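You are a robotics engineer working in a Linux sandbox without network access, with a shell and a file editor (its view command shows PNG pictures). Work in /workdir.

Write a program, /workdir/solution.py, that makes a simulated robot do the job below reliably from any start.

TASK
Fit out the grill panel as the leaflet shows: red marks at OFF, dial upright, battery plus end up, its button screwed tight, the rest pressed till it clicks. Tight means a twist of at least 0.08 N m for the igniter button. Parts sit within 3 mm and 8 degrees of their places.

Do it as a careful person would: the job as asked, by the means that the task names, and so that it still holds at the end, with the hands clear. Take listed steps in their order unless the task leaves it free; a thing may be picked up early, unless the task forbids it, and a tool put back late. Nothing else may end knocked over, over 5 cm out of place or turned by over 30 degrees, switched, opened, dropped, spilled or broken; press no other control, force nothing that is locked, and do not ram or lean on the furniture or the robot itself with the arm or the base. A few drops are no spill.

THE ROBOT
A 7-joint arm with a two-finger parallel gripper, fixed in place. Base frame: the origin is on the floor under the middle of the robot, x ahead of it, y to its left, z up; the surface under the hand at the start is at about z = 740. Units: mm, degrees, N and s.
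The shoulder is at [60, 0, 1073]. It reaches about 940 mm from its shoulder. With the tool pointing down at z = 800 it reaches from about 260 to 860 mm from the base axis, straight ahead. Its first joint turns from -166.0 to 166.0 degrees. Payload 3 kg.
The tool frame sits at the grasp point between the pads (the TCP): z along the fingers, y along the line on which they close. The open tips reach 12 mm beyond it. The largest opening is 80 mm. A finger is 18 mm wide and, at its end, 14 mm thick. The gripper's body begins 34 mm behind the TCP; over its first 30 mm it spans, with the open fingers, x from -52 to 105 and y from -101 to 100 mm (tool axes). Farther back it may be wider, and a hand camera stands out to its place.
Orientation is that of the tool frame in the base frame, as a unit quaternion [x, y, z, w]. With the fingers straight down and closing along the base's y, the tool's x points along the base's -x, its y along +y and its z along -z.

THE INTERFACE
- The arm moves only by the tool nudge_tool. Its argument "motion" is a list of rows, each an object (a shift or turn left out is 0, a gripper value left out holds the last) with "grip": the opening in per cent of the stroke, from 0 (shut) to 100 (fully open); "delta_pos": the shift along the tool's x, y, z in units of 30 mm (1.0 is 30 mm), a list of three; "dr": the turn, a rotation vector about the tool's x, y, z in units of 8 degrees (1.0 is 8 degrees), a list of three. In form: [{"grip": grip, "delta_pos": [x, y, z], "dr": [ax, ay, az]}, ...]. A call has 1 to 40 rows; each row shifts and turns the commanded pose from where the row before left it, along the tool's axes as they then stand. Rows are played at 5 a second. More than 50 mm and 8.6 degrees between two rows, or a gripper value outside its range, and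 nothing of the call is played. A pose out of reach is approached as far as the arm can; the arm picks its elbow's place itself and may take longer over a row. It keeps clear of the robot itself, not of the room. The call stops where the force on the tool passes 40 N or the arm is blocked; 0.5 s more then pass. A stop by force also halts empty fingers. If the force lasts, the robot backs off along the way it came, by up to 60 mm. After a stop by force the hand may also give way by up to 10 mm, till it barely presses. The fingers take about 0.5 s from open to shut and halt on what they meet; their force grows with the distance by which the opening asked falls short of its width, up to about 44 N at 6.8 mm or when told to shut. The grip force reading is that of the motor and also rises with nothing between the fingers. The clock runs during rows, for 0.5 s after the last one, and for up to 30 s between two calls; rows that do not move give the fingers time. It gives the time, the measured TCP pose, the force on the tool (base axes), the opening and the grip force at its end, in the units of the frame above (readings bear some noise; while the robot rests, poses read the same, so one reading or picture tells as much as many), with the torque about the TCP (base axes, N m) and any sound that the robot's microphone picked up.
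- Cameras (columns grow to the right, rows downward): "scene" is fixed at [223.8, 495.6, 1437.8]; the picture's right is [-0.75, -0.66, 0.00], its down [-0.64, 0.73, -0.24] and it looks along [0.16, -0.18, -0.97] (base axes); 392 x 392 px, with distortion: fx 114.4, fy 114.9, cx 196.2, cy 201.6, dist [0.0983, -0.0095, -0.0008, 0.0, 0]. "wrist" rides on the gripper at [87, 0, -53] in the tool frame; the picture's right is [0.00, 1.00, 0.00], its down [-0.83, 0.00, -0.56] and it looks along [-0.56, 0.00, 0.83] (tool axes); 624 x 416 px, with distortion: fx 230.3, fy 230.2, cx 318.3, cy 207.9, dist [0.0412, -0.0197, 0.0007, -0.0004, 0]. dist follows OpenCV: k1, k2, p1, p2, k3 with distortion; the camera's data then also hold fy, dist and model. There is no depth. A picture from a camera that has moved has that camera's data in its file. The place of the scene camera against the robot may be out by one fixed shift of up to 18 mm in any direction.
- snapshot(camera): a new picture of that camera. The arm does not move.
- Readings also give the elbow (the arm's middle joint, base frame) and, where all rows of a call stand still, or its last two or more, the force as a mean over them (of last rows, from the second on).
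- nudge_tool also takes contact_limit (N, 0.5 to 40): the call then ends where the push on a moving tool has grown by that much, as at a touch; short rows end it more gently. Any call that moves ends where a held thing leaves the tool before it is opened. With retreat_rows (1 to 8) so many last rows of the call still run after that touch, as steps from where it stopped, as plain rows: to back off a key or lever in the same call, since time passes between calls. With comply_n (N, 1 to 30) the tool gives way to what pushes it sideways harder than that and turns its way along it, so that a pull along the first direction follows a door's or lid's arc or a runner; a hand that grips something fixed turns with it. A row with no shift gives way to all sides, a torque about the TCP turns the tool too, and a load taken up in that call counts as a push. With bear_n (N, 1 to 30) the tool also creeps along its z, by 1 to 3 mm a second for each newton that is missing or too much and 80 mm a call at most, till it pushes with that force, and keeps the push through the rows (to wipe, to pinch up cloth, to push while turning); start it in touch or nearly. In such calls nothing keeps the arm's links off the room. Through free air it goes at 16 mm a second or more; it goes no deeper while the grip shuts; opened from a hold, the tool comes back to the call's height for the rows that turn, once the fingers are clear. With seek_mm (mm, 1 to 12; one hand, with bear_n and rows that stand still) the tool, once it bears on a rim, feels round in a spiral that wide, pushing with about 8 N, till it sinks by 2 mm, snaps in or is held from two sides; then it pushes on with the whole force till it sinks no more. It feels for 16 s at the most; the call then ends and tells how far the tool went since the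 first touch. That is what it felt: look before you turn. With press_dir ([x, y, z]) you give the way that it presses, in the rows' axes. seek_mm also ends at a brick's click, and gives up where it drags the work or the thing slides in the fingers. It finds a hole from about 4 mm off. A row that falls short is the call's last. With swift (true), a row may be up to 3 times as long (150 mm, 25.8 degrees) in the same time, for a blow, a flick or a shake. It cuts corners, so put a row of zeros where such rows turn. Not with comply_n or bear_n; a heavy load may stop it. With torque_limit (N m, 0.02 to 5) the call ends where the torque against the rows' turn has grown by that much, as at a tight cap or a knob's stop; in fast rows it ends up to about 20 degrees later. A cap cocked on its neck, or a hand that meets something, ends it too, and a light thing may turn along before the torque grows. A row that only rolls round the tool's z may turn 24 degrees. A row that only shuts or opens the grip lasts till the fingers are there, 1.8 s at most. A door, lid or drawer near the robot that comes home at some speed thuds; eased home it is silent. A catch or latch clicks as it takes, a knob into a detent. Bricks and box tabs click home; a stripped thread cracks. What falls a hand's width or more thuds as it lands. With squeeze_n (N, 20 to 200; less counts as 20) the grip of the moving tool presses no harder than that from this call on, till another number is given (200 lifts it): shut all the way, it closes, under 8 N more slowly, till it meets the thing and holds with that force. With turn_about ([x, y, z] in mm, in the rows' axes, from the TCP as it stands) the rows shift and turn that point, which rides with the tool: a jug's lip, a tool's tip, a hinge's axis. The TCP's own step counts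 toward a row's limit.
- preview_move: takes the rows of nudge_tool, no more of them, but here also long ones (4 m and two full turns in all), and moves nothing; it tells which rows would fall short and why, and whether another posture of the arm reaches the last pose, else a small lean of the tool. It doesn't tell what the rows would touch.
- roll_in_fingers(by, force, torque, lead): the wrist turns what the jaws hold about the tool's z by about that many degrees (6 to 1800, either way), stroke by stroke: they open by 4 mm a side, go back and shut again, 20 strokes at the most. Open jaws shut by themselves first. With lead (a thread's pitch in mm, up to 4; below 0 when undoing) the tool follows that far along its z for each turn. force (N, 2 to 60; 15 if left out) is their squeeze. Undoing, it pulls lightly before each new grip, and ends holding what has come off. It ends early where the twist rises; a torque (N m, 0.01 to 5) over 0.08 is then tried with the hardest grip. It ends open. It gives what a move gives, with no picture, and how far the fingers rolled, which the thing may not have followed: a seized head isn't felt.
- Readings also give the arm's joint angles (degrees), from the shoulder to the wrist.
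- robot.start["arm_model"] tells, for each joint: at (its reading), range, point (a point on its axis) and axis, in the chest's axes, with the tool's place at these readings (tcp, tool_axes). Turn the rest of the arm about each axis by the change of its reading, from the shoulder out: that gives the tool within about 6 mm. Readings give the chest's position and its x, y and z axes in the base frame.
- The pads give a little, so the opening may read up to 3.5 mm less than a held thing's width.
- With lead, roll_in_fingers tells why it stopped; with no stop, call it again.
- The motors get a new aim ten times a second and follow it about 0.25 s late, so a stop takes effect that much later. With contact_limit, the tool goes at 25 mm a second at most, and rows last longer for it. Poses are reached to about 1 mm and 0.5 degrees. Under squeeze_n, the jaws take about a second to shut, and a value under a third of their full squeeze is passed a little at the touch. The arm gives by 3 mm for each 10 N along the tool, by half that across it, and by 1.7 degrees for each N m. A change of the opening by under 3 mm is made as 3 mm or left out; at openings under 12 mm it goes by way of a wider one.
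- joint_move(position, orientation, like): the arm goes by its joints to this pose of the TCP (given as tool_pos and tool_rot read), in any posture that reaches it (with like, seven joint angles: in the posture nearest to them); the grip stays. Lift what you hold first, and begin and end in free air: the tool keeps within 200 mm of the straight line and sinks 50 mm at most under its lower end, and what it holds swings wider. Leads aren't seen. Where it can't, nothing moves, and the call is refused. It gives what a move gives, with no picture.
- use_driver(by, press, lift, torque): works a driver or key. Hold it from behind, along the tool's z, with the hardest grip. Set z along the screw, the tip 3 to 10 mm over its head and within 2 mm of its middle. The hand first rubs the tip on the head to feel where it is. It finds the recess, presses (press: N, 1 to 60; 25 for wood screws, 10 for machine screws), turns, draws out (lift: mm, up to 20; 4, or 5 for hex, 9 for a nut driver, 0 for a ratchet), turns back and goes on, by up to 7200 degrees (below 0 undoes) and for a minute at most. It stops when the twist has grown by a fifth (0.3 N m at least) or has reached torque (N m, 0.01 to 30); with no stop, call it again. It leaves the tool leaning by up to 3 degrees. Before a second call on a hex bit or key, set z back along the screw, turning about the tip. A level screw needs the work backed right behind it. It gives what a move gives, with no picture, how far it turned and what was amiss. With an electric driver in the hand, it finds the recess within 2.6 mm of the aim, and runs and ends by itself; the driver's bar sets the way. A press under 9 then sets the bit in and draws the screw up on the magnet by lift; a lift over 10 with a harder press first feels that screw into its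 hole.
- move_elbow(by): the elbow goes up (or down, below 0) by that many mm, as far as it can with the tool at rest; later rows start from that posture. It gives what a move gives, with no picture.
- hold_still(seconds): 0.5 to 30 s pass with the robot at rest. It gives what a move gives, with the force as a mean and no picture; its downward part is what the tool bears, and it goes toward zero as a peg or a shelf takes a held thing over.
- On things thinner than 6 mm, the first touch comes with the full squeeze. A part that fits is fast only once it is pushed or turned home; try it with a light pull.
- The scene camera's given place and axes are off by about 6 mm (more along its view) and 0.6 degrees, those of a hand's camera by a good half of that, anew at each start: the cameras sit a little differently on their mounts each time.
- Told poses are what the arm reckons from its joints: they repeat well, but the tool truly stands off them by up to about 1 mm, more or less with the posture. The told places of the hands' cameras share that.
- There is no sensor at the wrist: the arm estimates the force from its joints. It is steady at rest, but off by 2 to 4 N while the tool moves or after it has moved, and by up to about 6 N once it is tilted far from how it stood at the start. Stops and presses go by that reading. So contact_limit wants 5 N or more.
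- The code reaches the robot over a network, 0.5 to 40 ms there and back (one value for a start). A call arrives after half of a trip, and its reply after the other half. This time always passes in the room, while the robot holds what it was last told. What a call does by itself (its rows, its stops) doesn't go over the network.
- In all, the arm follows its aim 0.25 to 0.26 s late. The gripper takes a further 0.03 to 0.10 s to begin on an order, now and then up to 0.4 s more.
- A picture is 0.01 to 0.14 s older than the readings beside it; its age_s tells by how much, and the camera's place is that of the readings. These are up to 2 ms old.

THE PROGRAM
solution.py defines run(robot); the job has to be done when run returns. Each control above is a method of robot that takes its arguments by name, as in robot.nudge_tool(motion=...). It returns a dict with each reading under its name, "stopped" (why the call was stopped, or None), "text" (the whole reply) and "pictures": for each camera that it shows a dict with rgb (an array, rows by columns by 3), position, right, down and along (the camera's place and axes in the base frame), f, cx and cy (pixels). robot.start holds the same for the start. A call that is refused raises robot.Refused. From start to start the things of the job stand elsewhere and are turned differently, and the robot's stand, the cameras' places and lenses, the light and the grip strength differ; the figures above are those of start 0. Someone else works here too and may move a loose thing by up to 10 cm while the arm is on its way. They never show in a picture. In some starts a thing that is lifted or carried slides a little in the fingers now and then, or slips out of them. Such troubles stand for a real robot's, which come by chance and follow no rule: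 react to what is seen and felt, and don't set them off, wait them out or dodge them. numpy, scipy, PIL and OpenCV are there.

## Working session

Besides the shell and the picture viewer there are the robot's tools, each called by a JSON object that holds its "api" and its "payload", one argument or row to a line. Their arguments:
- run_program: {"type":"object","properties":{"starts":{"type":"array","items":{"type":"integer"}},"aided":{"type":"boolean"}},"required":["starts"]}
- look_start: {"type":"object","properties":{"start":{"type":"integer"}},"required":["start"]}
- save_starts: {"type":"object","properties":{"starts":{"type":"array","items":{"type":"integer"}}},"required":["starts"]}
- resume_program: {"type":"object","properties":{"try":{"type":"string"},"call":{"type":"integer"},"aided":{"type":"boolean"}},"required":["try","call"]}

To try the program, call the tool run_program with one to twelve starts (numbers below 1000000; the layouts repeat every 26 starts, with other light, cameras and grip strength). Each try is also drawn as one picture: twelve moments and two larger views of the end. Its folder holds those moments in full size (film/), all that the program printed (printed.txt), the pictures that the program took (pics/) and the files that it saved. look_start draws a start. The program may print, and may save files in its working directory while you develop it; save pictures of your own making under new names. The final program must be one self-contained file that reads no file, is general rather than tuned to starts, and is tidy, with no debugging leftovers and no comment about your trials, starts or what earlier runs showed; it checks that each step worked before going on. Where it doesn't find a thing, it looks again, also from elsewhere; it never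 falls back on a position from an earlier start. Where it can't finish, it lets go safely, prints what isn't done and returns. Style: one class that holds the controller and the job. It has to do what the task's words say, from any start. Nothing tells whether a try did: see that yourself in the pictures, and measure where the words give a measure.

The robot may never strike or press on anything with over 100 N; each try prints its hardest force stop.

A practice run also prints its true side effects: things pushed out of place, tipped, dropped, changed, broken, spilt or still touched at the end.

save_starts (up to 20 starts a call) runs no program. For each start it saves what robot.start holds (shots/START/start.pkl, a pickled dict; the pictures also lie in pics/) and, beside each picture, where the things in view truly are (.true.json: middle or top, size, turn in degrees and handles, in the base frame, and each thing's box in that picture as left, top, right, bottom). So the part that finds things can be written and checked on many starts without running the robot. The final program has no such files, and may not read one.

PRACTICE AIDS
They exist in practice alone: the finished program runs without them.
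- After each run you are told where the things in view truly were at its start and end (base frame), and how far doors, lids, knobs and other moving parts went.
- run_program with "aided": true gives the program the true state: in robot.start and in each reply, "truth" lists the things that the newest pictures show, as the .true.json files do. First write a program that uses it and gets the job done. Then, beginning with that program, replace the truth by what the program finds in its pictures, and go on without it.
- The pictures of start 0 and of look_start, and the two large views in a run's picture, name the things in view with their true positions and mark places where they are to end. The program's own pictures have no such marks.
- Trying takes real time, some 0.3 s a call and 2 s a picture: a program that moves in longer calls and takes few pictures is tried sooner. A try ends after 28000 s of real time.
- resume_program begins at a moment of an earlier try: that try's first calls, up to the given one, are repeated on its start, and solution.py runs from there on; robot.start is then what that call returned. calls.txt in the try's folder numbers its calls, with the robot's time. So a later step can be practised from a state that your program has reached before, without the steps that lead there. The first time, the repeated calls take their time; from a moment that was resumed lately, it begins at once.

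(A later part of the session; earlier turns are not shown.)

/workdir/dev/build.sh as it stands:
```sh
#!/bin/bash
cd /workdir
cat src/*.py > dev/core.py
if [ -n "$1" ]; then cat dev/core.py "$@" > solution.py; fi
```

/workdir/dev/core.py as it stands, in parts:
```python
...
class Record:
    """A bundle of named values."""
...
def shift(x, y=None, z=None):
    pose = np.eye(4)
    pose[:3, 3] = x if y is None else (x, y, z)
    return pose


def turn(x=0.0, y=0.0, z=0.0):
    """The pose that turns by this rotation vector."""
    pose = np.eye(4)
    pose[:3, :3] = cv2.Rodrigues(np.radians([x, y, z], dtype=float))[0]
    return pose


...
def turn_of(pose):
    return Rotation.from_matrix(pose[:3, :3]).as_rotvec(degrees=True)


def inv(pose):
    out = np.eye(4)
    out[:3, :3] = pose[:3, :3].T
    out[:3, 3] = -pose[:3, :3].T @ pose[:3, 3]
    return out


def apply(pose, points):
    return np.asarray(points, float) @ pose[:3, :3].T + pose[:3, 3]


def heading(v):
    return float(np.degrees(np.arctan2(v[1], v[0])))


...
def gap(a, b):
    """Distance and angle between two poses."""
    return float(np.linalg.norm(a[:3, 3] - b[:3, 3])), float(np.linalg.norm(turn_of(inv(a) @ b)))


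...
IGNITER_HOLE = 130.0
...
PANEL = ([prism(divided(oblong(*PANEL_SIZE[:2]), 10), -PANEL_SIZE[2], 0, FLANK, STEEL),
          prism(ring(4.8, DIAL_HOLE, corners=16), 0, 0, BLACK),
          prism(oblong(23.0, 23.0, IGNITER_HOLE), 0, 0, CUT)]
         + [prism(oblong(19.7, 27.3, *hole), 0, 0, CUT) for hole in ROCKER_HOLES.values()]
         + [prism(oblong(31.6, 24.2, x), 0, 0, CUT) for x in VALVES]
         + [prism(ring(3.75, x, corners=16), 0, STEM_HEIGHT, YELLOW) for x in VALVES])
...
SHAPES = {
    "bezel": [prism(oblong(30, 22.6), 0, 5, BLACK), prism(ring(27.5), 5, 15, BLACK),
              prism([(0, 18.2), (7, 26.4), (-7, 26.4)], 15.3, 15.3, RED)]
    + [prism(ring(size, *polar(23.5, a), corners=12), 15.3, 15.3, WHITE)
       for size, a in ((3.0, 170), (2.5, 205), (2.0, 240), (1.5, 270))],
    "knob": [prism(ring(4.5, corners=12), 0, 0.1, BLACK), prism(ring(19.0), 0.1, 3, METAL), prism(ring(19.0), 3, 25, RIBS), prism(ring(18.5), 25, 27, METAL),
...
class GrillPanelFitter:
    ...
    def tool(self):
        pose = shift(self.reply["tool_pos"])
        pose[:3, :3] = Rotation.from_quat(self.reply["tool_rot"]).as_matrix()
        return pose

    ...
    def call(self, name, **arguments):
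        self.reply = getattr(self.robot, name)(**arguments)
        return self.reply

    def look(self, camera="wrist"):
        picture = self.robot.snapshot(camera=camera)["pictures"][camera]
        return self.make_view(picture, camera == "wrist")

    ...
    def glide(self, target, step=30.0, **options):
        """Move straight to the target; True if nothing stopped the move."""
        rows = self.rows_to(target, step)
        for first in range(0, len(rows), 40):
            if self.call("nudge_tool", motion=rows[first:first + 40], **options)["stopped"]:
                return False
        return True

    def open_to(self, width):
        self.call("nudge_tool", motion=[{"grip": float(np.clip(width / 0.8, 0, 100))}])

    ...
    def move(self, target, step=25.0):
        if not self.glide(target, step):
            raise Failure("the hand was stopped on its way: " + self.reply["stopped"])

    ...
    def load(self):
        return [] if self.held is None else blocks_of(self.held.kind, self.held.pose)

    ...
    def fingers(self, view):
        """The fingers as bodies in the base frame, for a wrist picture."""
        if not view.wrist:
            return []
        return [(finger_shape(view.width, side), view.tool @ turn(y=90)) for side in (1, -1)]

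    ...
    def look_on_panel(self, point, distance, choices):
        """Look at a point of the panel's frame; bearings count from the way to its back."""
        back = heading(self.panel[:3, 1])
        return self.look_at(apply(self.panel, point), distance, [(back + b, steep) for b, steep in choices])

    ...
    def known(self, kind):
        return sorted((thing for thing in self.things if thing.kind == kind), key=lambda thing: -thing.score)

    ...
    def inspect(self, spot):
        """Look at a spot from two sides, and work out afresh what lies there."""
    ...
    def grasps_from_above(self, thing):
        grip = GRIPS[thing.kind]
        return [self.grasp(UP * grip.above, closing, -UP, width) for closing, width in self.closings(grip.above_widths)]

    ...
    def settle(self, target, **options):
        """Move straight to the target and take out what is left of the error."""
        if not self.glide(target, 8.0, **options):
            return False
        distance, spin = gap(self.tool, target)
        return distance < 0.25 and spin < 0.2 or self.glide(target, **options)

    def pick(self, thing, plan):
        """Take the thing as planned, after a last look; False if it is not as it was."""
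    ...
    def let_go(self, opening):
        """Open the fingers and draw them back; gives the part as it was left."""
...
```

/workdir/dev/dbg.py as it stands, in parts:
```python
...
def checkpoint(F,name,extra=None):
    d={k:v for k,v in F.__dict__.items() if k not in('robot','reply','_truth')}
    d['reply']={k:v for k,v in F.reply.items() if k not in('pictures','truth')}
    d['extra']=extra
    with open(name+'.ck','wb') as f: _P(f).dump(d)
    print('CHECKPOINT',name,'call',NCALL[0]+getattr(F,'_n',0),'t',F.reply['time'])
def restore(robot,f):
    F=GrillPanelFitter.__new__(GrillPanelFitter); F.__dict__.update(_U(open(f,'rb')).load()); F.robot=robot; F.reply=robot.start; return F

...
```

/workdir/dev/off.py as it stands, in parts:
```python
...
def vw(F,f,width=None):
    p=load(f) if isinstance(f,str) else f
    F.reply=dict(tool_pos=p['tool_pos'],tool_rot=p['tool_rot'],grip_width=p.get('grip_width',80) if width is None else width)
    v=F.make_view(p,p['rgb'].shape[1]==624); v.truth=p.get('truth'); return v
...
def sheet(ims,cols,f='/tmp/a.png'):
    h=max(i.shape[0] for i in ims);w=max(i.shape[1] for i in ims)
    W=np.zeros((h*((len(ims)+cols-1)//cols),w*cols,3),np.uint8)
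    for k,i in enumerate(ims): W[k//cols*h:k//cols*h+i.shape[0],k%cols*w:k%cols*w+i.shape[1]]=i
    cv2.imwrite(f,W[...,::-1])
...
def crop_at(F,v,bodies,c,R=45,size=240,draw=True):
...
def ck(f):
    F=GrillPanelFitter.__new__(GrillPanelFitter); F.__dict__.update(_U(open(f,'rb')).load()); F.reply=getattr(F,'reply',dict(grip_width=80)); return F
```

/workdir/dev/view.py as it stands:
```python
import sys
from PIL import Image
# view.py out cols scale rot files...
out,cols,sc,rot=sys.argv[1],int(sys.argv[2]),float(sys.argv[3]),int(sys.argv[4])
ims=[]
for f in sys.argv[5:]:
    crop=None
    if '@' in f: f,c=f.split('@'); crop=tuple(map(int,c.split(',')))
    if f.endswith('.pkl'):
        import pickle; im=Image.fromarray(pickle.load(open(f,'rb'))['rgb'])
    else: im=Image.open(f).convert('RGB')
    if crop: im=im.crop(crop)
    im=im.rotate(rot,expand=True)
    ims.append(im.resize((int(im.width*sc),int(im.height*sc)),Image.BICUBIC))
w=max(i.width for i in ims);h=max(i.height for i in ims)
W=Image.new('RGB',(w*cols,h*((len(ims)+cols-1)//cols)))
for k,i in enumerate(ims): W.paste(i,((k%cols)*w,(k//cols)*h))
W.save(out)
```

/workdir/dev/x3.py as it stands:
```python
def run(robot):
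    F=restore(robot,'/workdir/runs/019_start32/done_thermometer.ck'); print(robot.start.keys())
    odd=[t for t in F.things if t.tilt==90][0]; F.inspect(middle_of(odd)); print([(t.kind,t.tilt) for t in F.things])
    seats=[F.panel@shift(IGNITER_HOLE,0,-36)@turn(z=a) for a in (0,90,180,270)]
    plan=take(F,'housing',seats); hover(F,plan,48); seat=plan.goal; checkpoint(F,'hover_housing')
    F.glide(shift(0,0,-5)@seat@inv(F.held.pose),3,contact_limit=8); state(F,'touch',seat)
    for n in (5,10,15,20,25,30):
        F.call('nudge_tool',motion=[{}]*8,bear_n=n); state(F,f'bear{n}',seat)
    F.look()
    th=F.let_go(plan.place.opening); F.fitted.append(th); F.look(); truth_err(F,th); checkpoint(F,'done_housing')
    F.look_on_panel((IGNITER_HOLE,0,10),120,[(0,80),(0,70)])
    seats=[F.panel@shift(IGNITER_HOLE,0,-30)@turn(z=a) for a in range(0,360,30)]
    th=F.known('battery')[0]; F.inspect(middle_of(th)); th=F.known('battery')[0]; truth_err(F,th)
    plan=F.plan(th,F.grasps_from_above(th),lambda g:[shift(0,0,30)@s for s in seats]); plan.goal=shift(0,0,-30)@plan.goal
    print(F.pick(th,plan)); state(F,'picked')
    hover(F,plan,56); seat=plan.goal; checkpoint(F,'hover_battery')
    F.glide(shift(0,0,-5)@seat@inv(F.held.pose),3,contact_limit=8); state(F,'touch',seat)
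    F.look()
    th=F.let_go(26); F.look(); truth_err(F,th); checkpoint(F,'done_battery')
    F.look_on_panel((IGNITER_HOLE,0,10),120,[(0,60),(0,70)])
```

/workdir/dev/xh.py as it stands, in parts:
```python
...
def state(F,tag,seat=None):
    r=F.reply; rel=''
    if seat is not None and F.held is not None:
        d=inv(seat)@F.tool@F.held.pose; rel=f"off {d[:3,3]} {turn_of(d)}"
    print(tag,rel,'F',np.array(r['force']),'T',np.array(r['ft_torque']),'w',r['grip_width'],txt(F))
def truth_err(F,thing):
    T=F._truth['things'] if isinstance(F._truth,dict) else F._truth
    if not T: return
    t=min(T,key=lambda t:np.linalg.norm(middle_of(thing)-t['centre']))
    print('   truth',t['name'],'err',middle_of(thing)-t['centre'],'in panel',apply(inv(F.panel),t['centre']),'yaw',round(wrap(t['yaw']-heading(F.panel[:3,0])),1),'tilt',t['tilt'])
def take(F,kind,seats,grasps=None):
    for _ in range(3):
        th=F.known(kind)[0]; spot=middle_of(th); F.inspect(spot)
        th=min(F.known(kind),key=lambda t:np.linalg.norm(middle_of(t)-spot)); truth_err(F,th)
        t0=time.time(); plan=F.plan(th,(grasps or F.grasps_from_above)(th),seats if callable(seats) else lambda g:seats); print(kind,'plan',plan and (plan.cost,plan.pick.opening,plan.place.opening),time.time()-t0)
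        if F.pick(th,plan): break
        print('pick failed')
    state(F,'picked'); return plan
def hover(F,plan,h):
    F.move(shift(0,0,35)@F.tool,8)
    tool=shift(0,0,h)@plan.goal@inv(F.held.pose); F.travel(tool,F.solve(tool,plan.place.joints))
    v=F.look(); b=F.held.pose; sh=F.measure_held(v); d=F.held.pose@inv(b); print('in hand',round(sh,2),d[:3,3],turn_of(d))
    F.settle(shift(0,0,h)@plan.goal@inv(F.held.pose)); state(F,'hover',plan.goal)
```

{"api": "resume_program", "payload": {
  "try": "019_start32",
  "call": 57,
  "aided": true
}}

```text
start 32: the program crashed; ended at 181 s after 42 calls; force stops 0; side effects: none; picture: runs/020_start32/film.png
truly, at the start (base frame, mm): knob bezel middle [454.0, 450.0, 747.0], turned 66.0 degrees; knob bezel middle [497.0, 261.0, 747.0], turned -89.0 degrees; knob bezel middle [671.0, 248.0, 747.0], turned 145.0 degrees; igniter battery middle [682.0, -375.0, 785.0], turned -90.0 degrees; burner knob middle [394.0, 301.0, 754.0], turned 153.0 degrees; burner knob middle [453.0, 73.0, 754.0], turned -150.0 degrees; burner knob middle [533.0, 365.0, 754.0], turned -70.0 degrees; grill thermometer middle [320.0, -195.0, 763.0], turned -95.0 degrees; igniter housing middle [642.0, -244.0, 766.0], turned -107.0 degrees; igniter button middle [607.0, -437.0, 754.0], turned -31.0 degrees; blue rocker middle [480.0, -205.0, 751.0], turned 51.0 degrees; red rocker middle [491.0, -497.0, 751.0], turned 16.0 degrees; leaflet middle [831.0, 0.0, 873.0], turned -90.0 degrees
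truly, at the end (base frame, mm): knob bezel middle [497.0, 261.0, 747.0], turned -89.0 degrees; knob bezel middle [671.0, 248.0, 747.0], turned 145.0 degrees; igniter battery middle [682.0, -375.0, 785.0], turned -90.0 degrees; burner knob middle [453.0, 73.0, 754.0], turned -150.0 degrees; grill thermometer middle [567.0, 180.0, 787.0], turned -90.0 degrees; igniter housing middle [559.0, -107.0, 810.0], turned -102.0 degrees; igniter button middle [607.0, -437.0, 754.0], turned -31.0 degrees; blue rocker middle [480.0, -205.0, 751.0], turned 51.0 degrees; red rocker middle [491.0, -497.0, 751.0], turned 16.0 degrees; parts block middle [682.0, -335.0, 759.0], turned -90.0 degrees; heat shields carton middle [892.0, -520.0, 775.0], turned -93.0 degrees; leaflet middle [831.0, 0.0, 873.0], turned -90.0 degrees
dict_keys(['stopped', 'text', 'time', 'tool_pos', 'tool_rot', 'force', 'ft_torque', 'grip_width', 'grip_force', 'joint angles', 'elbow', 'chest position', 'chest axes', 'taken', 'truth', 'pictures', 'arm_model'])
[('block', 0), ('bezel', 0), ('bezel', 0), ('bezel', 0), ('knob', 0), ('knob', 0), ('knob', 0), ('blue rocker', 81), ('red rocker', 81), ('button', 0), ('battery', 0), ('housing', 0)]
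   truth igniter housing err [ 0.44 -0.02 -0.32] in panel [249.28  74.15 -28.61] yaw -17.0 tilt 0
housing plan (np.float64(0.4823404524944881), 42, 42) 1.447378158569336
picked  F [0.9 3.7 1.4] T [-0.33 -0.08 -0.07] w 19.5 
in hand 0.68 [-3.07 -0.18  2.15] [-0.05  1.85 -0.62]
hover off [ 0.18 -0.48 47.68] [-0.48  0.2  -0.38] F [0.  1.2 0.9] T [-0.14 -0.04  0.09] w 19.5 
CHECKPOINT hover_housing call 40 t 150.8
touch off [ 0.38 -0.48 34.98] [-0.48  0.2  -0.38] F [ 0.8  1.1 -0.4] T [-0.18 -0.08  0.08] w 19.5 stopped in row 7: touch; 
bear5 off [ 0.58 -0.42 34.87] [-0.52  0.09 -0.38] F [-1.   1.5  3.8] T [-0.2  -0.03  0.06] w 19.5 
bear10 off [ 0.8  -0.08 34.67] [-0.25 -0.15  0.13] F [-3.1  2.6 12.2] T [-0.26  0.01 -0.07] w 19.5 
bear15 off [ 0.85 -0.06 34.56] [-0.23 -0.41  0.12] F [-2.8  2.7 15.5] T [-0.2   0.05  0.01] w 19.5 
bear20 off [ 0.91 -0.16 34.76] [-0.34 -0.36  0.02] F [-5.1  1.9 19.8] T [-0.3   0.13 -0.03] w 19.5 
bear25 off [ 0.87 -0.26 34.66] [-0.44 -0.32 -0.02] F [-7.2  2.6 24.9] T [-0.24  0.18  0.03] w 19.5 
bear30 off [ 0.97 -0.45 34.65] [-0.53 -0.53  0.02] F [-7.4  4.4 29.6] T [-0.32  0.14 -0.06] w 19.5 
   truth igniter housing err [  9.48 -17.99   9.25] in panel [112.21  -8.74  15.39] yaw -12.0 tilt 80
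CHECKPOINT done_housing call 51 t 168.6
   truth igniter battery err [ 0.13  0.03 -0.12] in panel [380.31 114.04  -9.61] yaw -0.0 tilt 0
Traceback (most recent call last):
  File "solution.py", line 1425, in run
    plan=F.plan(th,F.grasps_from_above(th),lambda g:[shift(0,0,30)@s for s in seats]); plan.goal=shift(0,0,-30)@plan.goal
                                                                                                                ^^^^^^^^^
AttributeError: 'NoneType' object has no attribute 'goal'
```

```bash
cd /workdir && ls runs/020_start32/*.pkl | tr '\n' ' '; python3 - <<'E'
import pickle,glob,numpy as np
for f in sorted(glob.glob('/workdir/runs/020_start32/v*.pkl')):
    p=pickle.load(open(f,'rb')); print(f[-8:],p['tool_pos'],p['grip_width'])
E
cd runs/020_start32; python3 ../../dev/view.py /tmp/a.png 3 2.2 0 v019.pkl@220,110,420,330 v022.pkl@220,110,420,330 v023.pkl@220,170,420,390 v024.pkl@220,170,420,390 v025.pkl@220,110,420,330 v026.pkl@220,110,420,330
```

```text
runs/020_start32/v018.pkl runs/020_start32/v019.pkl runs/020_start32/v020.pkl runs/020_start32/v021.pkl runs/020_start32/v022.pkl runs/020_start32/v023.pkl runs/020_start32/v024.pkl runs/020_start32/v025.pkl runs/020_start32/v026.pkl runs/020_start32/v027.pkl runs/020_start32/v028.pkl v018.pkl [667.7, -255.1, 861.4] 58.5
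v019.pkl [646.1, -251.0, 864.0] 58.5
v020.pkl [665.2, -254.8, 868.6] 58.5
v021.pkl [642.5, -252.0, 871.3] 58.5
v022.pkl [642.4, -244.0, 843.2] 41.5
v023.pkl [567.7, -125.7, 860.4] 19.5
v024.pkl [570.7, -127.4, 848.9] 19.5
v025.pkl [570.9, -128.3, 885.4] 41.5
v026.pkl [605.6, -126.0, 838.1] 41.5
v027.pkl [692.6, -379.0, 870.0] 41.5
v028.pkl [685.5, -381.5, 870.1] 41.5
```

View /tmp/a.png

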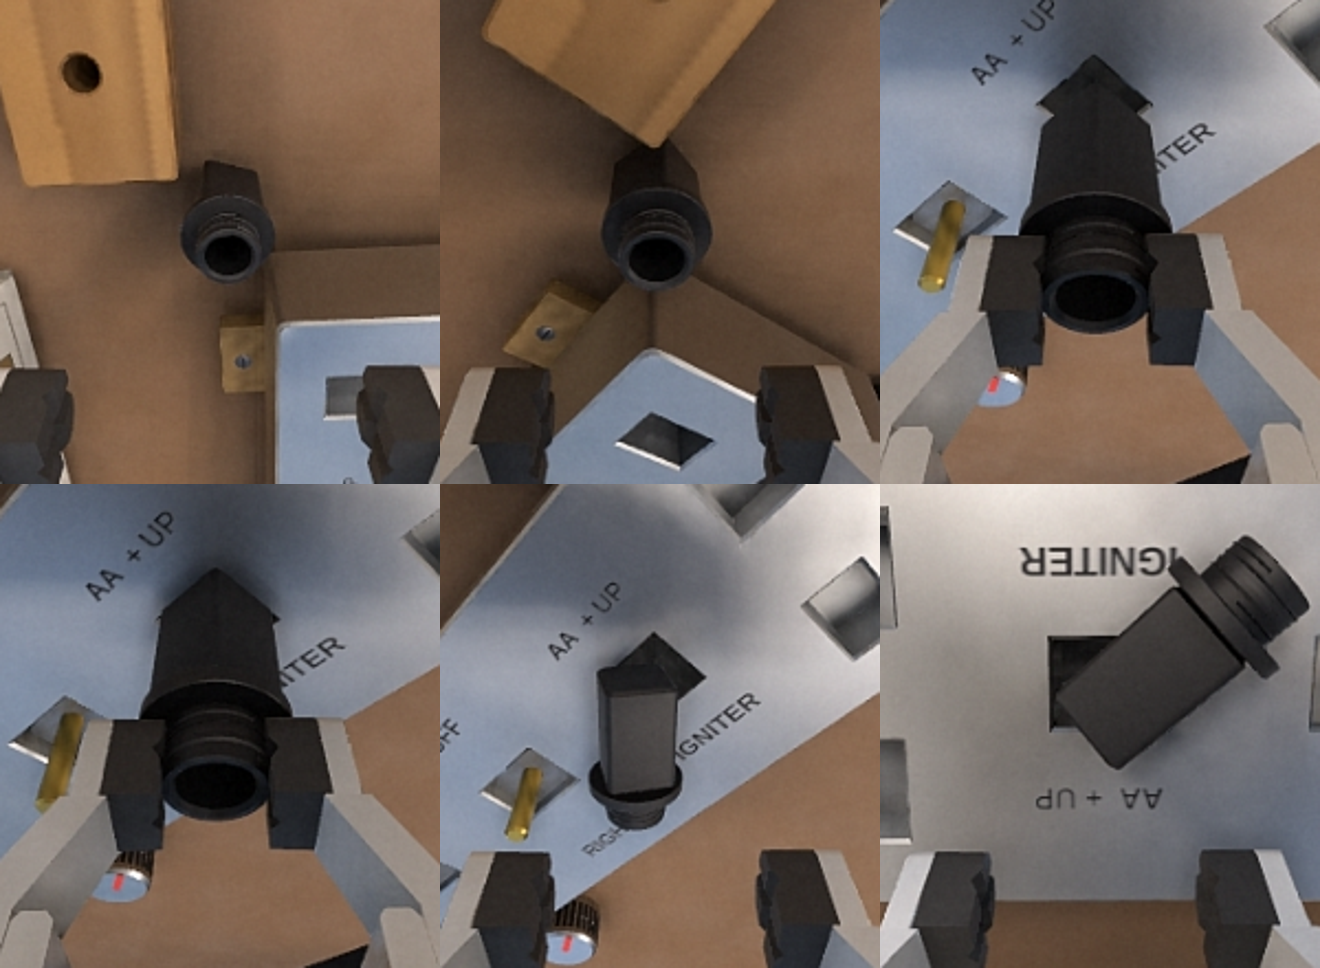

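```bash
cd /workdir && cat > /tmp/t.py <<'E'
exec(open('/workdir/dev/off.py').read())
F=ck('runs/020_start32/hover_housing.ck')
v=vw(F,'runs/020_start32/v023.pkl')
T=v.truth['things'] if isinstance(v.truth,dict) else v.truth
t=[t for t in T if 'housing' in t['name']][0]; print(t)
print('held',F.held.pose, apply(v.tool@F.held.pose,[0,0,26]))
tp=shift(t['centre'])@turn(z=t['yaw'])@shift(0,0,-26)
print('true in hand',inv(v.tool)@tp)
p0=F.held.pose.copy(); p0[:3,3]=[0,0,53.5]
ims=[crop_at(F,v,[(PANEL,F.panel),(SHAPES['housing'],v.tool@p)]+F.fingers(v),apply(v.tool@p0,[0,0,30]),45,600) for p in (F.held.pose,p0)]
sheet(ims,2)
E
python3 /tmp/t.py
```

```text
{'name': 'igniter housing', 'centre': [568.0, -126.0, 833.0], 'size': [31.0, 31.0, 52.0], 'yaw': -89.0, 'tilt': 1, 'foot_top_z': [807.0, 859.0]}
held [[ 0.7  -0.72 -0.03 -1.88]
 [-0.72 -0.7   0.   -0.19]
 [-0.02  0.02 -1.   55.69]
 [ 0.    0.    0.    1.  ]] [ 565.95 -123.83  830.68]
true in hand [[ 0.72  0.69  0.01  0.15]
 [ 0.69 -0.72  0.   -0.12]
 [ 0.01  0.   -1.   53.4 ]
 [ 0.    0.    0.    1.  ]]
```

View /tmp/a.png

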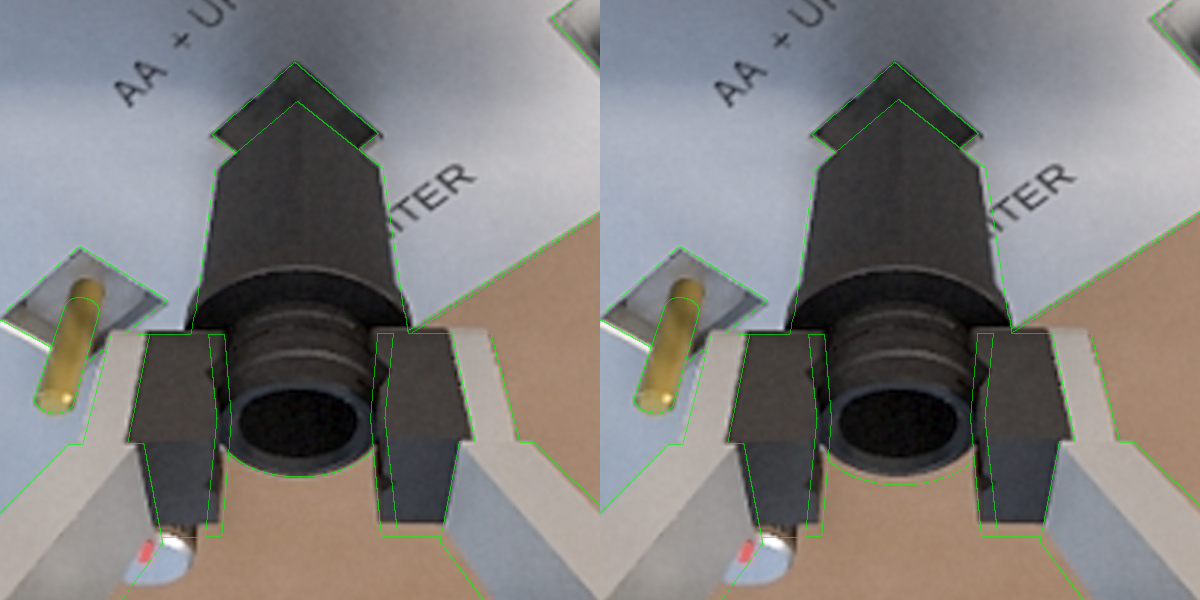

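```bash
cd /workdir && python3 - <<'E'
s=open('dev/xh.py').read()
s=s.replace("print('in hand',round(sh,2),d[:3,3],turn_of(d))","print('in hand',round(sh,2),d[:3,3],turn_of(d)); F.held.pose=b")
open('dev/xh.py','w').write(s)
s=open('dev/x3.py').read()
s=s.replace("print(robot.start.keys())","")
s+='''    F.fitted.append(th)
    th=F.known('button')[0]; seats=[F.panel@shift(IGNITER_HOLE,0,18)@turn(z=a) for a in range(0,360,30)]
    F.fitted=F.fitted[:-1]
    plan=take(F,'button',seats); hover(F,plan,15); seat=plan.goal@shift(0,0,-18); checkpoint(F,'hover_button')
    F.glide(seat@inv(F.held.pose),2,contact_limit=6); state(F,'touch',seat); F.look()
    checkpoint(F,'touch_button')
'''
open('dev/x3.py','w').write(s)
E
dev/build.sh dev/dbg.py dev/xh.py dev/x3.py
```

```text
(no output)
```

{"api": "resume_program", "payload": {
  "try": "019_start32",
  "call": 57,
  "aided": true
}}

```text
start 32: the program crashed; ended at 182 s after 39 calls; force stops 0; side effects: none; picture: runs/021_start32/film.png
truly, at the start (base frame, mm): knob bezel middle [454.0, 450.0, 747.0], turned 66.0 degrees; knob bezel middle [497.0, 261.0, 747.0], turned -89.0 degrees; knob bezel middle [671.0, 248.0, 747.0], turned 145.0 degrees; igniter battery middle [682.0, -375.0, 785.0], turned -90.0 degrees; burner knob middle [394.0, 301.0, 754.0], turned 153.0 degrees; burner knob middle [453.0, 73.0, 754.0], turned -150.0 degrees; burner knob middle [533.0, 365.0, 754.0], turned -70.0 degrees; grill thermometer middle [320.0, -195.0, 763.0], turned -95.0 degrees; igniter housing middle [642.0, -244.0, 766.0], turned -107.0 degrees; igniter button middle [607.0, -437.0, 754.0], turned -31.0 degrees; blue rocker middle [480.0, -205.0, 751.0], turned 51.0 degrees; red rocker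 middle [491.0, -497.0, 751.0], turned 16.0 degrees; leaflet middle [831.0, 0.0, 873.0], turned -90.0 degrees
truly, at the end (base frame, mm): knob bezel middle [454.0, 450.0, 747.0], turned 66.0 degrees; knob bezel middle [497.0, 261.0, 747.0], turned -89.0 degrees; knob bezel middle [671.0, 248.0, 747.0], turned 145.0 degrees; igniter battery middle [682.0, -375.0, 785.0], turned -90.0 degrees; burner knob middle [394.0, 301.0, 754.0], turned 153.0 degrees; burner knob middle [453.0, 73.0, 754.0], turned -150.0 degrees; burner knob middle [533.0, 365.0, 754.0], turned -70.0 degrees; grill thermometer middle [567.0, 180.0, 787.0], turned -90.0 degrees; igniter housing middle [567.0, -137.0, 807.0], turned 90.0 degrees; igniter button middle [607.0, -437.0, 754.0], turned -31.0 degrees; blue rocker middle [480.0, -205.0, 751.0], turned 51.0 degrees; red rocker middle [491.0, -497.0, 751.0], turned 16.0 degrees; parts block middle [682.0, -335.0, 759.0], turned -90.0 degrees; leaflet middle [831.0, 0.0, 873.0], turned -90.0 degrees
[('block', 0), ('bezel', 0), ('bezel', 0), ('bezel', 0), ('knob', 0), ('knob', 0), ('knob', 0), ('blue rocker', 81), ('red rocker', 81), ('button', 0), ('battery', 0), ('housing', 0)]
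   truth igniter housing err [ 0.19 -0.55 -0.01] in panel [249.28  74.15 -28.61] yaw -17.0 tilt 0
housing plan (np.float64(0.4858529681860911), 42, 42) 1.5275044441223145
picked  F [0.7 2.1 0.5] T [-0.08 -0.01  0.  ] w 19.5 
in hand 0.45 [-3.22 -0.35  0.82] [ 0.21 -0.63 -6.44]
hover off [-0.66 -0.51 47.96] [ 0.21  0.19 -0.25] F [1.1 0.  2.2] T [ 0.01 -0.12  0.  ] w 19.5 
CHECKPOINT hover_housing call 41 t 157.3
touch off [-0.56  0.29 37.06] [ 0.21  0.19 -0.25] F [0.5 1.7 2.8] T [-0.14  0.01  0.11] w 19.5 stopped in row 7: touch; 
bear5 off [ 0.09 -0.61 37.06] [ 0.11  0.24 -0.25] F [-0.8  2.   4.4] T [-0.12 -0.01  0.06] w 19.5 
bear10 off [-1.    0.47 36.96] [ 0.19  0.45 -0.25] F [-1.5  0.9  9.8] T [-0.11  0.04  0.03] w 19.2 
bear15 off [-0.96  0.94 36.86] [ 0.17  0.09 -0.4 ] F [-2.9 -1.6 14.7] T [-0.06 -0.06 -0.01] w 19.2 
bear20 off [-1.56  1.64 35.96] [ 0.17  0.09 -0.4 ] F [-3.6 -1.6 19.6] T [-0.15  0.09 -0.03] w 19.5 
bear25 off [-1.95  1.39 35.86] [ 0.    0.28 -0.4 ] F [-3.6 -1.7 24.6] T [-0.11  0.05  0.  ] w 19.2 
bear30 off [-2.05  1.39 35.86] [ 0.    0.28 -0.4 ] F [-5.  -1.3 28.3] T [-0.16  0.09 -0.05] w 19.2 
   truth igniter housing err [ 2.67 10.83 13.47] in panel [142.22  -0.76  12.39] yaw 180.0 tilt 72
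CHECKPOINT done_housing call 52 t 175.4
Traceback (most recent call last):
  File "solution.py", line 1424, in run
    th=F.known('battery')[0]; F.inspect(middle_of(th)); th=F.known('battery')[0]; truth_err(F,th)
       ~~~~~~~~~~~~~~~~~~^^^
IndexError: list index out of range
```

```bash
cd /workdir && cat > /tmp/t.py <<'E'
exec(open('/workdir/dev/off.py').read())
F=ck('runs/021_start32/hover_housing.ck')
v=vw(F,'runs/021_start32/v%03d.pkl'%F._n)
T=v.truth['things'] if isinstance(v.truth,dict) else v.truth
t=[t for t in T if 'housing' in t['name']][0]; print(t)
print('held',F.held.pose, apply(v.tool@F.held.pose,[0,0,26]), heading((v.tool@F.held.pose)[:3,0]))
ims=[crop_at(F,v,[(PANEL,F.panel),(SHAPES['housing'],v.tool@F.held.pose)]+F.fingers(v),apply(v.tool@F.held.pose,[0,0,30]),45,600)]
v=vw(F,'runs/020_start32/v026.pkl')
ims+=[crop_at(F,v,[],np.array([559,-107,810.]),32,600,False)]
sheet(ims,2)
E
python3 /tmp/t.py
```

```text
{'name': 'igniter housing', 'centre': [567.0, -124.0, 833.0], 'size': [31.0, 31.0, 52.0], 'yaw': 98.0, 'tilt': 0, 'foot_top_z': [807.0, 859.0]}
held [[-0.7   0.71  0.   -0.72]
 [ 0.71  0.7   0.   -0.07]
 [ 0.    0.   -1.   53.93]
 [ 0.    0.    0.    1.  ]] [ 568.13 -125.27  832.36] -179.7394004008213
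```

View /tmp/a.png

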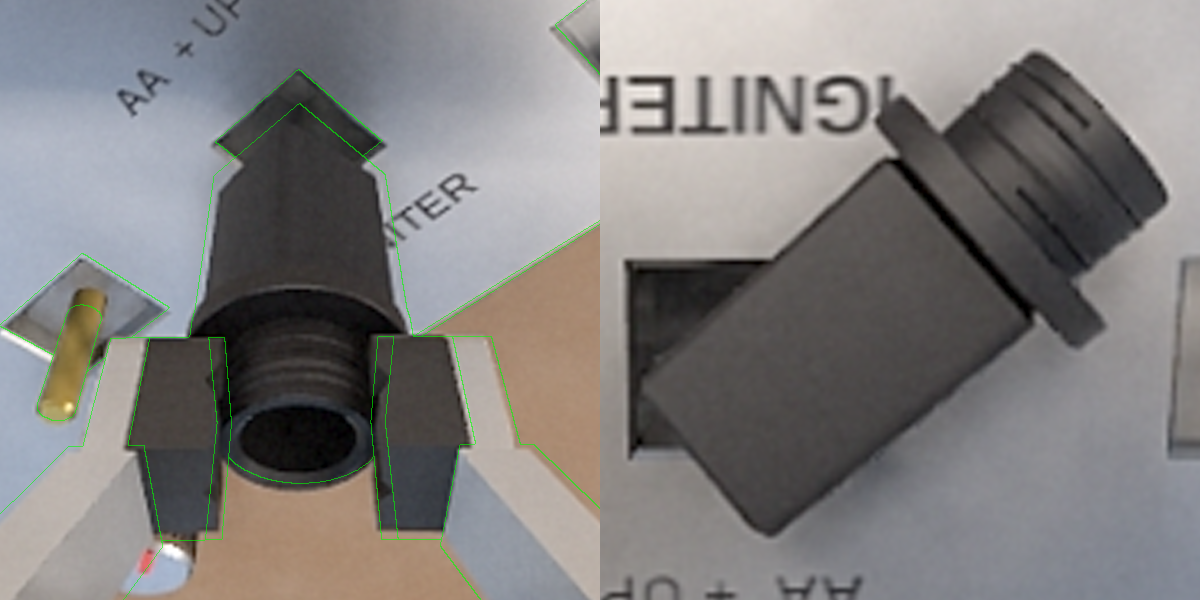

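```bash
cd /workdir && cat > dev/x3.py <<'E'
def run(robot):
    F=restore(robot,'/workdir/runs/021_start32/hover_housing.ck')
    F.held.pose=F.held.pose@turn(z=8)
    seat=min([F.panel@shift(IGNITER_HOLE,0,-36)@turn(z=a) for a in (0,90,180,270)],key=lambda s:gap(s,F.tool@F.held.pose)[1])
    F.settle(shift(0,0,70)@seat@inv(F.held.pose)); F.look()
    F.settle(shift(1.5,0,40)@seat@inv(F.held.pose)); state(F,'hover',seat)
    F.call('nudge_tool',motion=[{}]*10,bear_n=15,seek_mm=4); state(F,f'seek',seat); print(F.reply['text'][-400:])
    for n in (20,25,30):
        F.call('nudge_tool',motion=[{}]*8,bear_n=n); state(F,f'bear{n}',seat)
    F.look()
    th=F.let_go(40); F.fitted.append(th); F.look(); truth_err(F,th); checkpoint(F,'done_housing')
    F.look_on_panel((IGNITER_HOLE,0,10),120,[(0,80),(0,70)])
    seats=[F.panel@shift(IGNITER_HOLE,0,-30)@turn(z=a) for a in range(0,360,30)]
    F.inspect(np.array([682,-375,760.])); th=F.known('battery')[0]; truth_err(F,th)
    plan=F.plan(th,F.grasps_from_above(th),lambda g:[shift(0,0,30)@s for s in seats]); plan.goal=shift(0,0,-30)@plan.goal
    print(F.pick(th,plan)); state(F,'picked')
    hover(F,plan,56); seat=plan.goal; checkpoint(F,'hover_battery')
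    F.glide(shift(0,0,-5)@seat@inv(F.held.pose),3,contact_limit=8); state(F,'touch',seat)
    F.look()
    th=F.let_go(26); F.look(); truth_err(F,th); checkpoint(F,'done_battery')
    F.look_on_panel((IGNITER_HOLE,0,10),120,[(0,60),(0,70)])
    th=F.known('button')[0]; seats=[F.panel@shift(IGNITER_HOLE,0,18)@turn(z=a) for a in range(0,360,30)]
    plan=take(F,'button',seats); hover(F,plan,15); seat=plan.goal@shift(0,0,-18); checkpoint(F,'hover_button')
    F.glide(seat@inv(F.held.pose),2,contact_limit=6); state(F,'touch',seat); F.look()
    checkpoint(F,'touch_button')
E
dev/build.sh dev/dbg.py dev/xh.py dev/x3.py; grep -n " 157.3 s" runs/021_start32/calls.txt; head -3 runs/021_start32/calls.txt
```

```text
81:81 157.3 s nudge_tool
1 2.3 s joint_move
2 2.3 s snapshot
3 4.8 s joint_move
```

{"api": "resume_program", "payload": {
  "try": "021_start32",
  "call": 81,
  "aided": true
}}

```text
start 32: the program ran to its end; ended at 245 s after 59 calls; force stops 0; side effects: panel button is still touched; picture: runs/022_start32/film.png
truly, at the start (base frame, mm): knob bezel middle [454.0, 450.0, 747.0], turned 66.0 degrees; knob bezel middle [497.0, 261.0, 747.0], turned -89.0 degrees; knob bezel middle [671.0, 248.0, 747.0], turned 145.0 degrees; igniter battery middle [682.0, -375.0, 785.0], turned -90.0 degrees; burner knob middle [394.0, 301.0, 754.0], turned 153.0 degrees; burner knob middle [453.0, 73.0, 754.0], turned -150.0 degrees; burner knob middle [533.0, 365.0, 754.0], turned -70.0 degrees; grill thermometer middle [320.0, -195.0, 763.0], turned -95.0 degrees; igniter housing middle [642.0, -244.0, 766.0], turned -107.0 degrees; igniter button middle [607.0, -437.0, 754.0], turned -31.0 degrees; blue rocker middle [480.0, -205.0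, 751.0], turned 51.0 degrees; red rocker middle [491.0, -497.0, 751.0], turned 16.0 degrees; leaflet middle [831.0, 0.0, 873.0], turned -90.0 degrees
truly, at the end (base frame, mm): knob bezel middle [454.0, 450.0, 747.0], turned 66.0 degrees; knob bezel middle [497.0, 261.0, 747.0], turned -89.0 degrees; burner knob middle [394.0, 301.0, 754.0], turned 153.0 degrees; burner knob middle [453.0, 73.0, 754.0], turned -150.0 degrees; burner knob middle [533.0, 365.0, 754.0], turned -70.0 degrees; grill thermometer middle [567.0, 180.0, 787.0], turned -90.0 degrees; igniter housing middle [567.0, -125.0, 786.0], turned 92.0 degrees; igniter button middle [567.0, -125.0, 820.0], turned -129.0 degrees; blue rocker middle [480.0, -205.0, 751.0], turned 51.0 degrees; red rocker middle [491.0, -497.0, 751.0], turned 16.0 degrees; parts block middle [682.0, -335.0, 759.0], turned -90.0 degrees; leaflet middle [831.0, 0.0, 873.0], turned -90.0 degrees
hover off [-1.52  0.4  40.66] [ 0.07 -0.11 -0.1 ] F [ 0.5 -0.1  1.5] T [-0.09  0.04 -0.08] w 19.5 
seek off [-1.06  1.69  1.96] [ 0.18  0.35 -0.1 ] F [0.2 1.6 5.2] T [-0.24  0.02  0.03] w 19.2 the tool went since the first touch: [-1.0, -0.5, -34.4] | stopped in row 10: it sank and bears again, or is held from two sides; the commanded pose is now the measured one
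, 0.1, 132.4, -0.8, 24.7, -140.0]
elbow: [251.0, -48.1, 1332.9]
joints allow a turn about the tool's z of: [300.0, -110.0]
the tool went since the first touch: [-1.0, -0.5, -34.4]
chest position: [-0.1, 0.1, 1072.9]
chest axes: [[1.0, 0.0, 0.0001], [0.0, 1.0, 0.0], [-0.0001, 0.0, 1.0]]
stopped in row 10: it sank and bears again, or is held from two sides; the commanded pose is now the measured one
bear20 off [-1.06  2.19  0.76] [ 0.18  0.35 -0.1 ] F [-5.6  2.2 18.6] T [-0.12  0.14  0.01] w 19.2 
      << heard: snap >> t=169.9
bear25 off [-0.96  2.09 -0.14] [ 0.18  0.35 -0.25] F [-6.7  2.1 24.6] T [-0.05  0.29 -0.01] w 19.2 
bear30 off [-0.96  2.09 -0.24] [ 0.18  0.35 -0.25] F [-8.2  2.7 29.2] T [-0.06  0.34 -0.09] w 19.2 
   truth igniter housing err [ 1.56 -1.79 -1.64] in panel [130.22  -0.75  -8.61] yaw -178.0 tilt 0
CHECKPOINT done_housing call 36 t 175.0
   truth igniter battery err [ 0.4   0.12 -0.16] in panel [380.31 114.04  -9.61] yaw -0.0 tilt 0
True
picked  F [2.4 1.7 0.4] T [-0.23  0.26  0.05] w 13.2 
in hand 0.58 [-1.6  -0.23 -2.61] [ 0.04  3.36 -1.14]
hover off [ 0.01  0.08 56.2 ] [-0.14  0.17  0.  ] F [ 0.   0.6 -0.9] T [ 0.14 -0.06 -0.08] w 13.2 
CHECKPOINT hover_battery call 56 t 206.4
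touch off [-0.04 -0.04 15.21] [ 0.21 -0.28  0.  ] F [1.2 0.7 1.4] T [-0.04  0.09  0.  ] w 13.2 stopped in row 17: touch; 
   truth igniter battery err [ 0.58  0.08 15.06] in panel [130.22  -0.75  -4.61] yaw -13.0 tilt 0
CHECKPOINT done_battery call 61 t 212.7
   truth igniter button err [-0.4  -0.23 -1.14] in panel [442.25  38.99 -40.61] yaw 59.0 tilt 0
button plan (np.float64(0.3833238277246899), 50, 50) 1.7970552444458008
picked  F [0.6 0.5 0.1] T [ 0.02  0.09 -0.03] w 27.0 
in hand 0.79 [-4.16 -0.24  2.99] [-0.14  0.86  0.11]
hover off [-0.35 -0.63 14.7 ] [ 0.02  0.29 -0.25] F [0. 2. 0.] T [-0.31 -0.13 -0.1 ] w 27.0 
CHECKPOINT hover_button call 80 t 241.9
touch off [-0.62 -0.45 11.7 ] [-0.06  0.21 -0.25] F [0.7 1.8 1.5] T [-0.13  0.01  0.07] w 27.0 stopped in row 13: touch; 
CHECKPOINT touch_button call 82 t 245.0
```

```bash
cd /workdir && cat > dev/x3.py <<'E'
def run(robot):
    F=restore(robot,'/workdir/runs/022_start32/touch_button.ck'); seat=F.panel@shift(IGNITER_HOLE,0,0)
    th=Record(kind='button',pose=F.tool@F.held.pose)
    print(F.reply['text'])
    for k in range(4):
        F.call('nudge_tool',motion=[{'dr':[0,0,1.5]}]*6,bear_n=6,torque_limit=0.3); state(F,'turn',seat)
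    F.look(); truth_err(F,th)
    for k in range(3):
        F.call('roll_in_fingers',by=360,force=20,torque=0.12,lead=3); state(F,'roll',seat); print(F.reply['text'].split('chest axes')[1][60:])
        F.look(); truth_err(F,th)
    F.held=None; F.move(shift(0,0,50)@F.tool); F.look(); checkpoint(F,'done_button')
E
dev/build.sh dev/dbg.py dev/xh.py dev/x3.py; tail -1 runs/022_start32/calls.txt
```

```text
140 245.0 s snapshot
```

{"api": "resume_program", "payload": {
  "try": "022_start32",
  "call": 140,
  "aided": true
}}

```text
start 32: the program ran to its end; ended at 339 s after 13 calls; force stops 0; side effects: none; picture: runs/023_start32/film.png
truly, at the start (base frame, mm): knob bezel middle [454.0, 450.0, 747.0], turned 66.0 degrees; knob bezel middle [497.0, 261.0, 747.0], turned -89.0 degrees; knob bezel middle [671.0, 248.0, 747.0], turned 145.0 degrees; igniter battery middle [682.0, -375.0, 785.0], turned -90.0 degrees; burner knob middle [394.0, 301.0, 754.0], turned 153.0 degrees; burner knob middle [453.0, 73.0, 754.0], turned -150.0 degrees; burner knob middle [533.0, 365.0, 754.0], turned -70.0 degrees; grill thermometer middle [320.0, -195.0, 763.0], turned -95.0 degrees; igniter housing middle [642.0, -244.0, 766.0], turned -107.0 degrees; igniter button middle [607.0, -437.0, 754.0], turned -31.0 degrees; blue rocker middle [480.0, -205.0, 751.0], turned 51.0 degrees; red rocker middle [491.0, -497.0, 751.0], turned 16.0 degrees; leaflet middle [831.0, 0.0, 873.0], turned -90.0 degrees
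truly, at the end (base frame, mm): knob bezel middle [454.0, 450.0, 747.0], turned 66.0 degrees; knob bezel middle [497.0, 261.0, 747.0], turned -89.0 degrees; burner knob middle [394.0, 301.0, 754.0], turned 153.0 degrees; burner knob middle [453.0, 73.0, 754.0], turned -150.0 degrees; burner knob middle [533.0, 365.0, 754.0], turned -70.0 degrees; grill thermometer middle [567.0, 180.0, 787.0], turned -90.0 degrees; igniter housing middle [567.0, -125.0, 787.0], turned 92.0 degrees; igniter button middle [567.0, -125.0, 815.0], turned -129.0 degrees; blue rocker middle [480.0, -205.0, 751.0], turned 51.0 degrees; red rocker middle [491.0, -497.0, 751.0], turned 16.0 degrees; parts block middle [682.0, -335.0, 759.0], turned -90.0 degrees; leaflet middle [831.0, 0.0, 873.0], turned -90.0 degrees
taken
turn off [-0.1   0.43 11.5 ] [  0.28   0.67 -72.14] F [3.7 2.  3.5] T [ 0.06  0.1  -0.06] w 27.0 
      << heard: pop >> t=247.8
turn off [ 0.14  0.44 12.5 ] [  0.53   0.52 -89.74] F [ 2.  -0.5  4.1] T [ 0.07  0.   -0.1 ] w 27.0 out of reach, approached as far as the arm can: row 2 (row 2: joint 7 at its end (1 is at the shoulder); short by 0.0 mm and 7.0 degrees)
turn off [ 0.04  0.34 12.5 ] [  0.53   0.52 -89.86] F [1.4 0.  5.7] T [ 0.09 -0.01 -0.1 ] w 27.0 out of reach, approached as far as the arm can: row 1 (row 1: joint 7 at its end (1 is at the shoulder); short by 0.0 mm and 12.0 degrees)
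turn off [-0.26  0.38 12.5 ] [  0.62   0.61 -89.86] F [ 3.9 -0.1  5.8] T [-0.01  0.03  0.04] w 27.0 out of reach, approached as far as the arm can: row 1 (row 1: joint 7 at its end (1 is at the shoulder); short by 0.0 mm and 12.0 degrees)
   truth igniter button err [ 0.2  -0.22 -1.49] in panel [129.22  -0.75  26.39] yaw -124.0 tilt 0
roll off [-0.09 -0.73  9.5 ] [-0.52 -0.01 90.48] F [-0.6  0.3 -0.9] T [-0.04 -0.16  0.03] w 42.0 fingers rolled: 360.0 | strokes: 4
s rolled: 360.0
strokes: 4
   truth igniter button err [0.2  0.78 0.51] in panel [130.22  -0.75  24.39] yaw -121.0 tilt 0
roll off [-0.17 -0.32  7.7 ] [-0.07 -0.1  90.71] F [0.7 0.5 0.5] T [ 0.05  0.02 -0.08] w 42.0 fingers rolled: 360.0 | strokes: 4
s rolled: 360.0
strokes: 4
   truth igniter button err [0.2  0.78 2.51] in panel [130.22  -0.75  22.39] yaw -119.0 tilt 0
roll off [ 0.24 -0.62  6.1 ] [-0.13  0.11 47.82] F [2.3 1.7 0. ] T [-0.06  0.1  -0.12] w 42.2 fingers rolled: 256.0 | strokes: 4 | stopped: the twist at the wrist rose to the torque asked for
s rolled: 256.0
strokes: 4
stopped: the twist at the wrist rose to the torque asked for
   truth igniter button err [0.2  0.78 4.51] in panel [130.22  -0.75  20.39] yaw -39.0 tilt 0
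CHECKPOINT done_button call 52 t 338.7
```

```bash
cd /workdir && python3 - <<'E'
import pickle,glob
for f in sorted(glob.glob('/workdir/runs/022_start32/v*.pkl'))+sorted(glob.glob('/workdir/runs/023_start32/v*.pkl')):
    p=pickle.load(open(f,'rb')); T=p['truth']; T=T['things'] if isinstance(T,dict) else T
    print(f[-20:],[(t['name'][8:],t['centre'][2],t['foot_top_z'],t['yaw'],t['tilt']) for t in T if 'igniter' in t['name'] and abs(t['centre'][0]-567)<5])
E
cat > dev/x3.py <<'E'
def run(robot):
    F=restore(robot,'/workdir/runs/023_start32/done_button.ck'); seat=F.panel@shift(IGNITER_HOLE,0,0)
    F.open_to(0)
    F.glide(shift(0,0,-40)@F.tool,5,contact_limit=6); state(F,'touch'); print(apply(inv(seat),F.tool[:3,3]))
    for n in (10,20,25,30):
        F.call('nudge_tool',motion=[{}]*8,bear_n=n); state(F,f'bear{n}');  print(apply(inv(seat),F.tool[:3,3]))
    F.move(shift(0,0,50)@F.tool); F.look()
E
dev/build.sh dev/dbg.py dev/xh.py dev/x3.py; tail -1 runs/023_start32/calls.txt
```

```text
022_start32/v024.pkl [('housing', 855.0, [829.0, 881.0], 89.0, 0)]
022_start32/v025.pkl [('housing', 786.0, [760.0, 812.0], 92.0, 0)]
022_start32/v026.pkl [('housing', 786.0, [760.0, 812.0], 92.0, 0)]
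022_start32/v027.pkl [('housing', 786.0, [760.0, 812.0], 92.0, 0)]
022_start32/v028.pkl [('housing', 786.0, [760.0, 812.0], 92.0, 0)]
022_start32/v029.pkl [('housing', 786.0, [760.0, 812.0], 92.0, 0)]
022_start32/v030.pkl [('housing', 786.0, [760.0, 812.0], 92.0, 0)]
022_start32/v031.pkl [('battery', 846.0, [821.0, 871.0], -103.0, 0), ('housing', 786.0, [760.0, 812.0], 92.0, 0)]
022_start32/v032.pkl [('battery', 805.0, [780.0, 830.0], -103.0, 0), ('housing', 786.0, [760.0, 812.0], 92.0, 0)]
022_start32/v033.pkl [('battery', 790.0, [765.0, 816.0], -103.0, 0), ('housing', 786.0, [760.0, 812.0], 92.0, 0)]
022_start32/v034.pkl [('battery', 790.0, [765.0, 816.0], -103.0, 0), ('housing', 786.0, [760.0, 812.0], 92.0, 0)]
022_start32/v035.pkl [('housing', 786.0, [760.0, 812.0], 92.0, 0)]
022_start32/v036.pkl [('battery', 790.0, [765.0, 816.0], -103.0, 0), ('housing', 786.0, [760.0, 812.0], 92.0, 0)]
022_start32/v037.pkl [('housing', 786.0, [760.0, 812.0], 92.0, 0)]
022_start32/v038.pkl [('battery', 790.0, [765.0, 816.0], -103.0, 0), ('housing', 786.0, [760.0, 812.0], 92.0, 0), ('button', 842.0, [828.0, 855.0], -128.0, 0)]
022_start32/v039.pkl [('housing', 786.0, [760.0, 812.0], 92.0, 0), ('button', 820.0, [807.0, 834.0], -129.0, 0)]
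023_start32/v040.pkl [('housing', 787.0, [761.0, 814.0], 90.0, 0), ('button', 821.0, [807.0, 835.0], 146.0, 0)]
023_start32/v041.pkl [('housing', 787.0, [761.0, 813.0], 89.0, 0), ('button', 819.0, [806.0, 833.0], 149.0, 0)]
023_start32/v042.pkl [('housing', 787.0, [761.0, 813.0], 89.0, 0), ('button', 817.0, [804.0, 831.0], 151.0, 0)]
023_start32/v043.pkl [('housing', 787.0, [761.0, 813.0], 92.0, 0), ('button', 815.0, [802.0, 829.0], -129.0, 0)]
023_start32/v044.pkl [('housing', 787.0, [761.0, 813.0], 92.0, 0), ('button', 815.0, [802.0, 829.0], -129.0, 0)]
153 338.7 s snapshot
```

{"api": "resume_program", "payload": {
  "try": "023_start32",
  "call": 153,
  "aided": true
}}

```text
start 32: the program ran to its end; ended at 351 s after 8 calls; force stops 0; side effects: none; picture: runs/024_start32/film.png
truly, at the start (base frame, mm): knob bezel middle [454.0, 450.0, 747.0], turned 66.0 degrees; knob bezel middle [497.0, 261.0, 747.0], turned -89.0 degrees; knob bezel middle [671.0, 248.0, 747.0], turned 145.0 degrees; igniter battery middle [682.0, -375.0, 785.0], turned -90.0 degrees; burner knob middle [394.0, 301.0, 754.0], turned 153.0 degrees; burner knob middle [453.0, 73.0, 754.0], turned -150.0 degrees; burner knob middle [533.0, 365.0, 754.0], turned -70.0 degrees; grill thermometer middle [320.0, -195.0, 763.0], turned -95.0 degrees; igniter housing middle [642.0, -244.0, 766.0], turned -107.0 degrees; igniter button middle [607.0, -437.0, 754.0], turned -31.0 degrees; blue rocker middle [480.0, -205.0, 751.0], turned 51.0 degrees; red rocker middle [491.0, -497.0, 751.0], turned 16.0 degrees; leaflet middle [831.0, 0.0, 873.0], turned -90.0 degrees
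truly, at the end (base frame, mm): knob bezel middle [454.0, 450.0, 747.0], turned 66.0 degrees; knob bezel middle [497.0, 261.0, 747.0], turned -89.0 degrees; burner knob middle [394.0, 301.0, 754.0], turned 153.0 degrees; burner knob middle [453.0, 73.0, 754.0], turned -150.0 degrees; burner knob middle [533.0, 365.0, 754.0], turned -70.0 degrees; grill thermometer middle [567.0, 180.0, 787.0], turned -90.0 degrees; igniter housing middle [567.0, -125.0, 786.0], turned 89.0 degrees; igniter button middle [567.0, -125.0, 814.0], turned -131.0 degrees; blue rocker middle [480.0, -205.0, 751.0], turned 51.0 degrees; red rocker middle [491.0, -497.0, 751.0], turned 16.0 degrees; parts block middle [682.0, -335.0, 759.0], turned -90.0 degrees; leaflet middle [831.0, 0.0, 873.0], turned -90.0 degrees
touch  F [0.3 3.3 2.1] T [-0.27 -0.01 -0.04] w 0.0 stopped in row 8: touch; 
[ 0.02 -0.45 46.79]
bear10  F [-2.5  3.9  9.8] T [-0.26  0.06 -0.07] w 0.0 
[ 0.22 -0.05 46.69]
bear20  F [-5.2  4.5 19.7] T [-0.21  0.12 -0.12] w 0.0 
[ 0.12  0.05 46.49]
bear25  F [-7.4  4.6 24.6] T [-0.19  0.   -0.11] w 0.0 
[ 0.02  0.05 45.19]
bear30  F [-9.9  5.3 31.9] T [-0.17  0.04 -0.12] w 0.0 
[ 0.02  0.05 45.09]
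```

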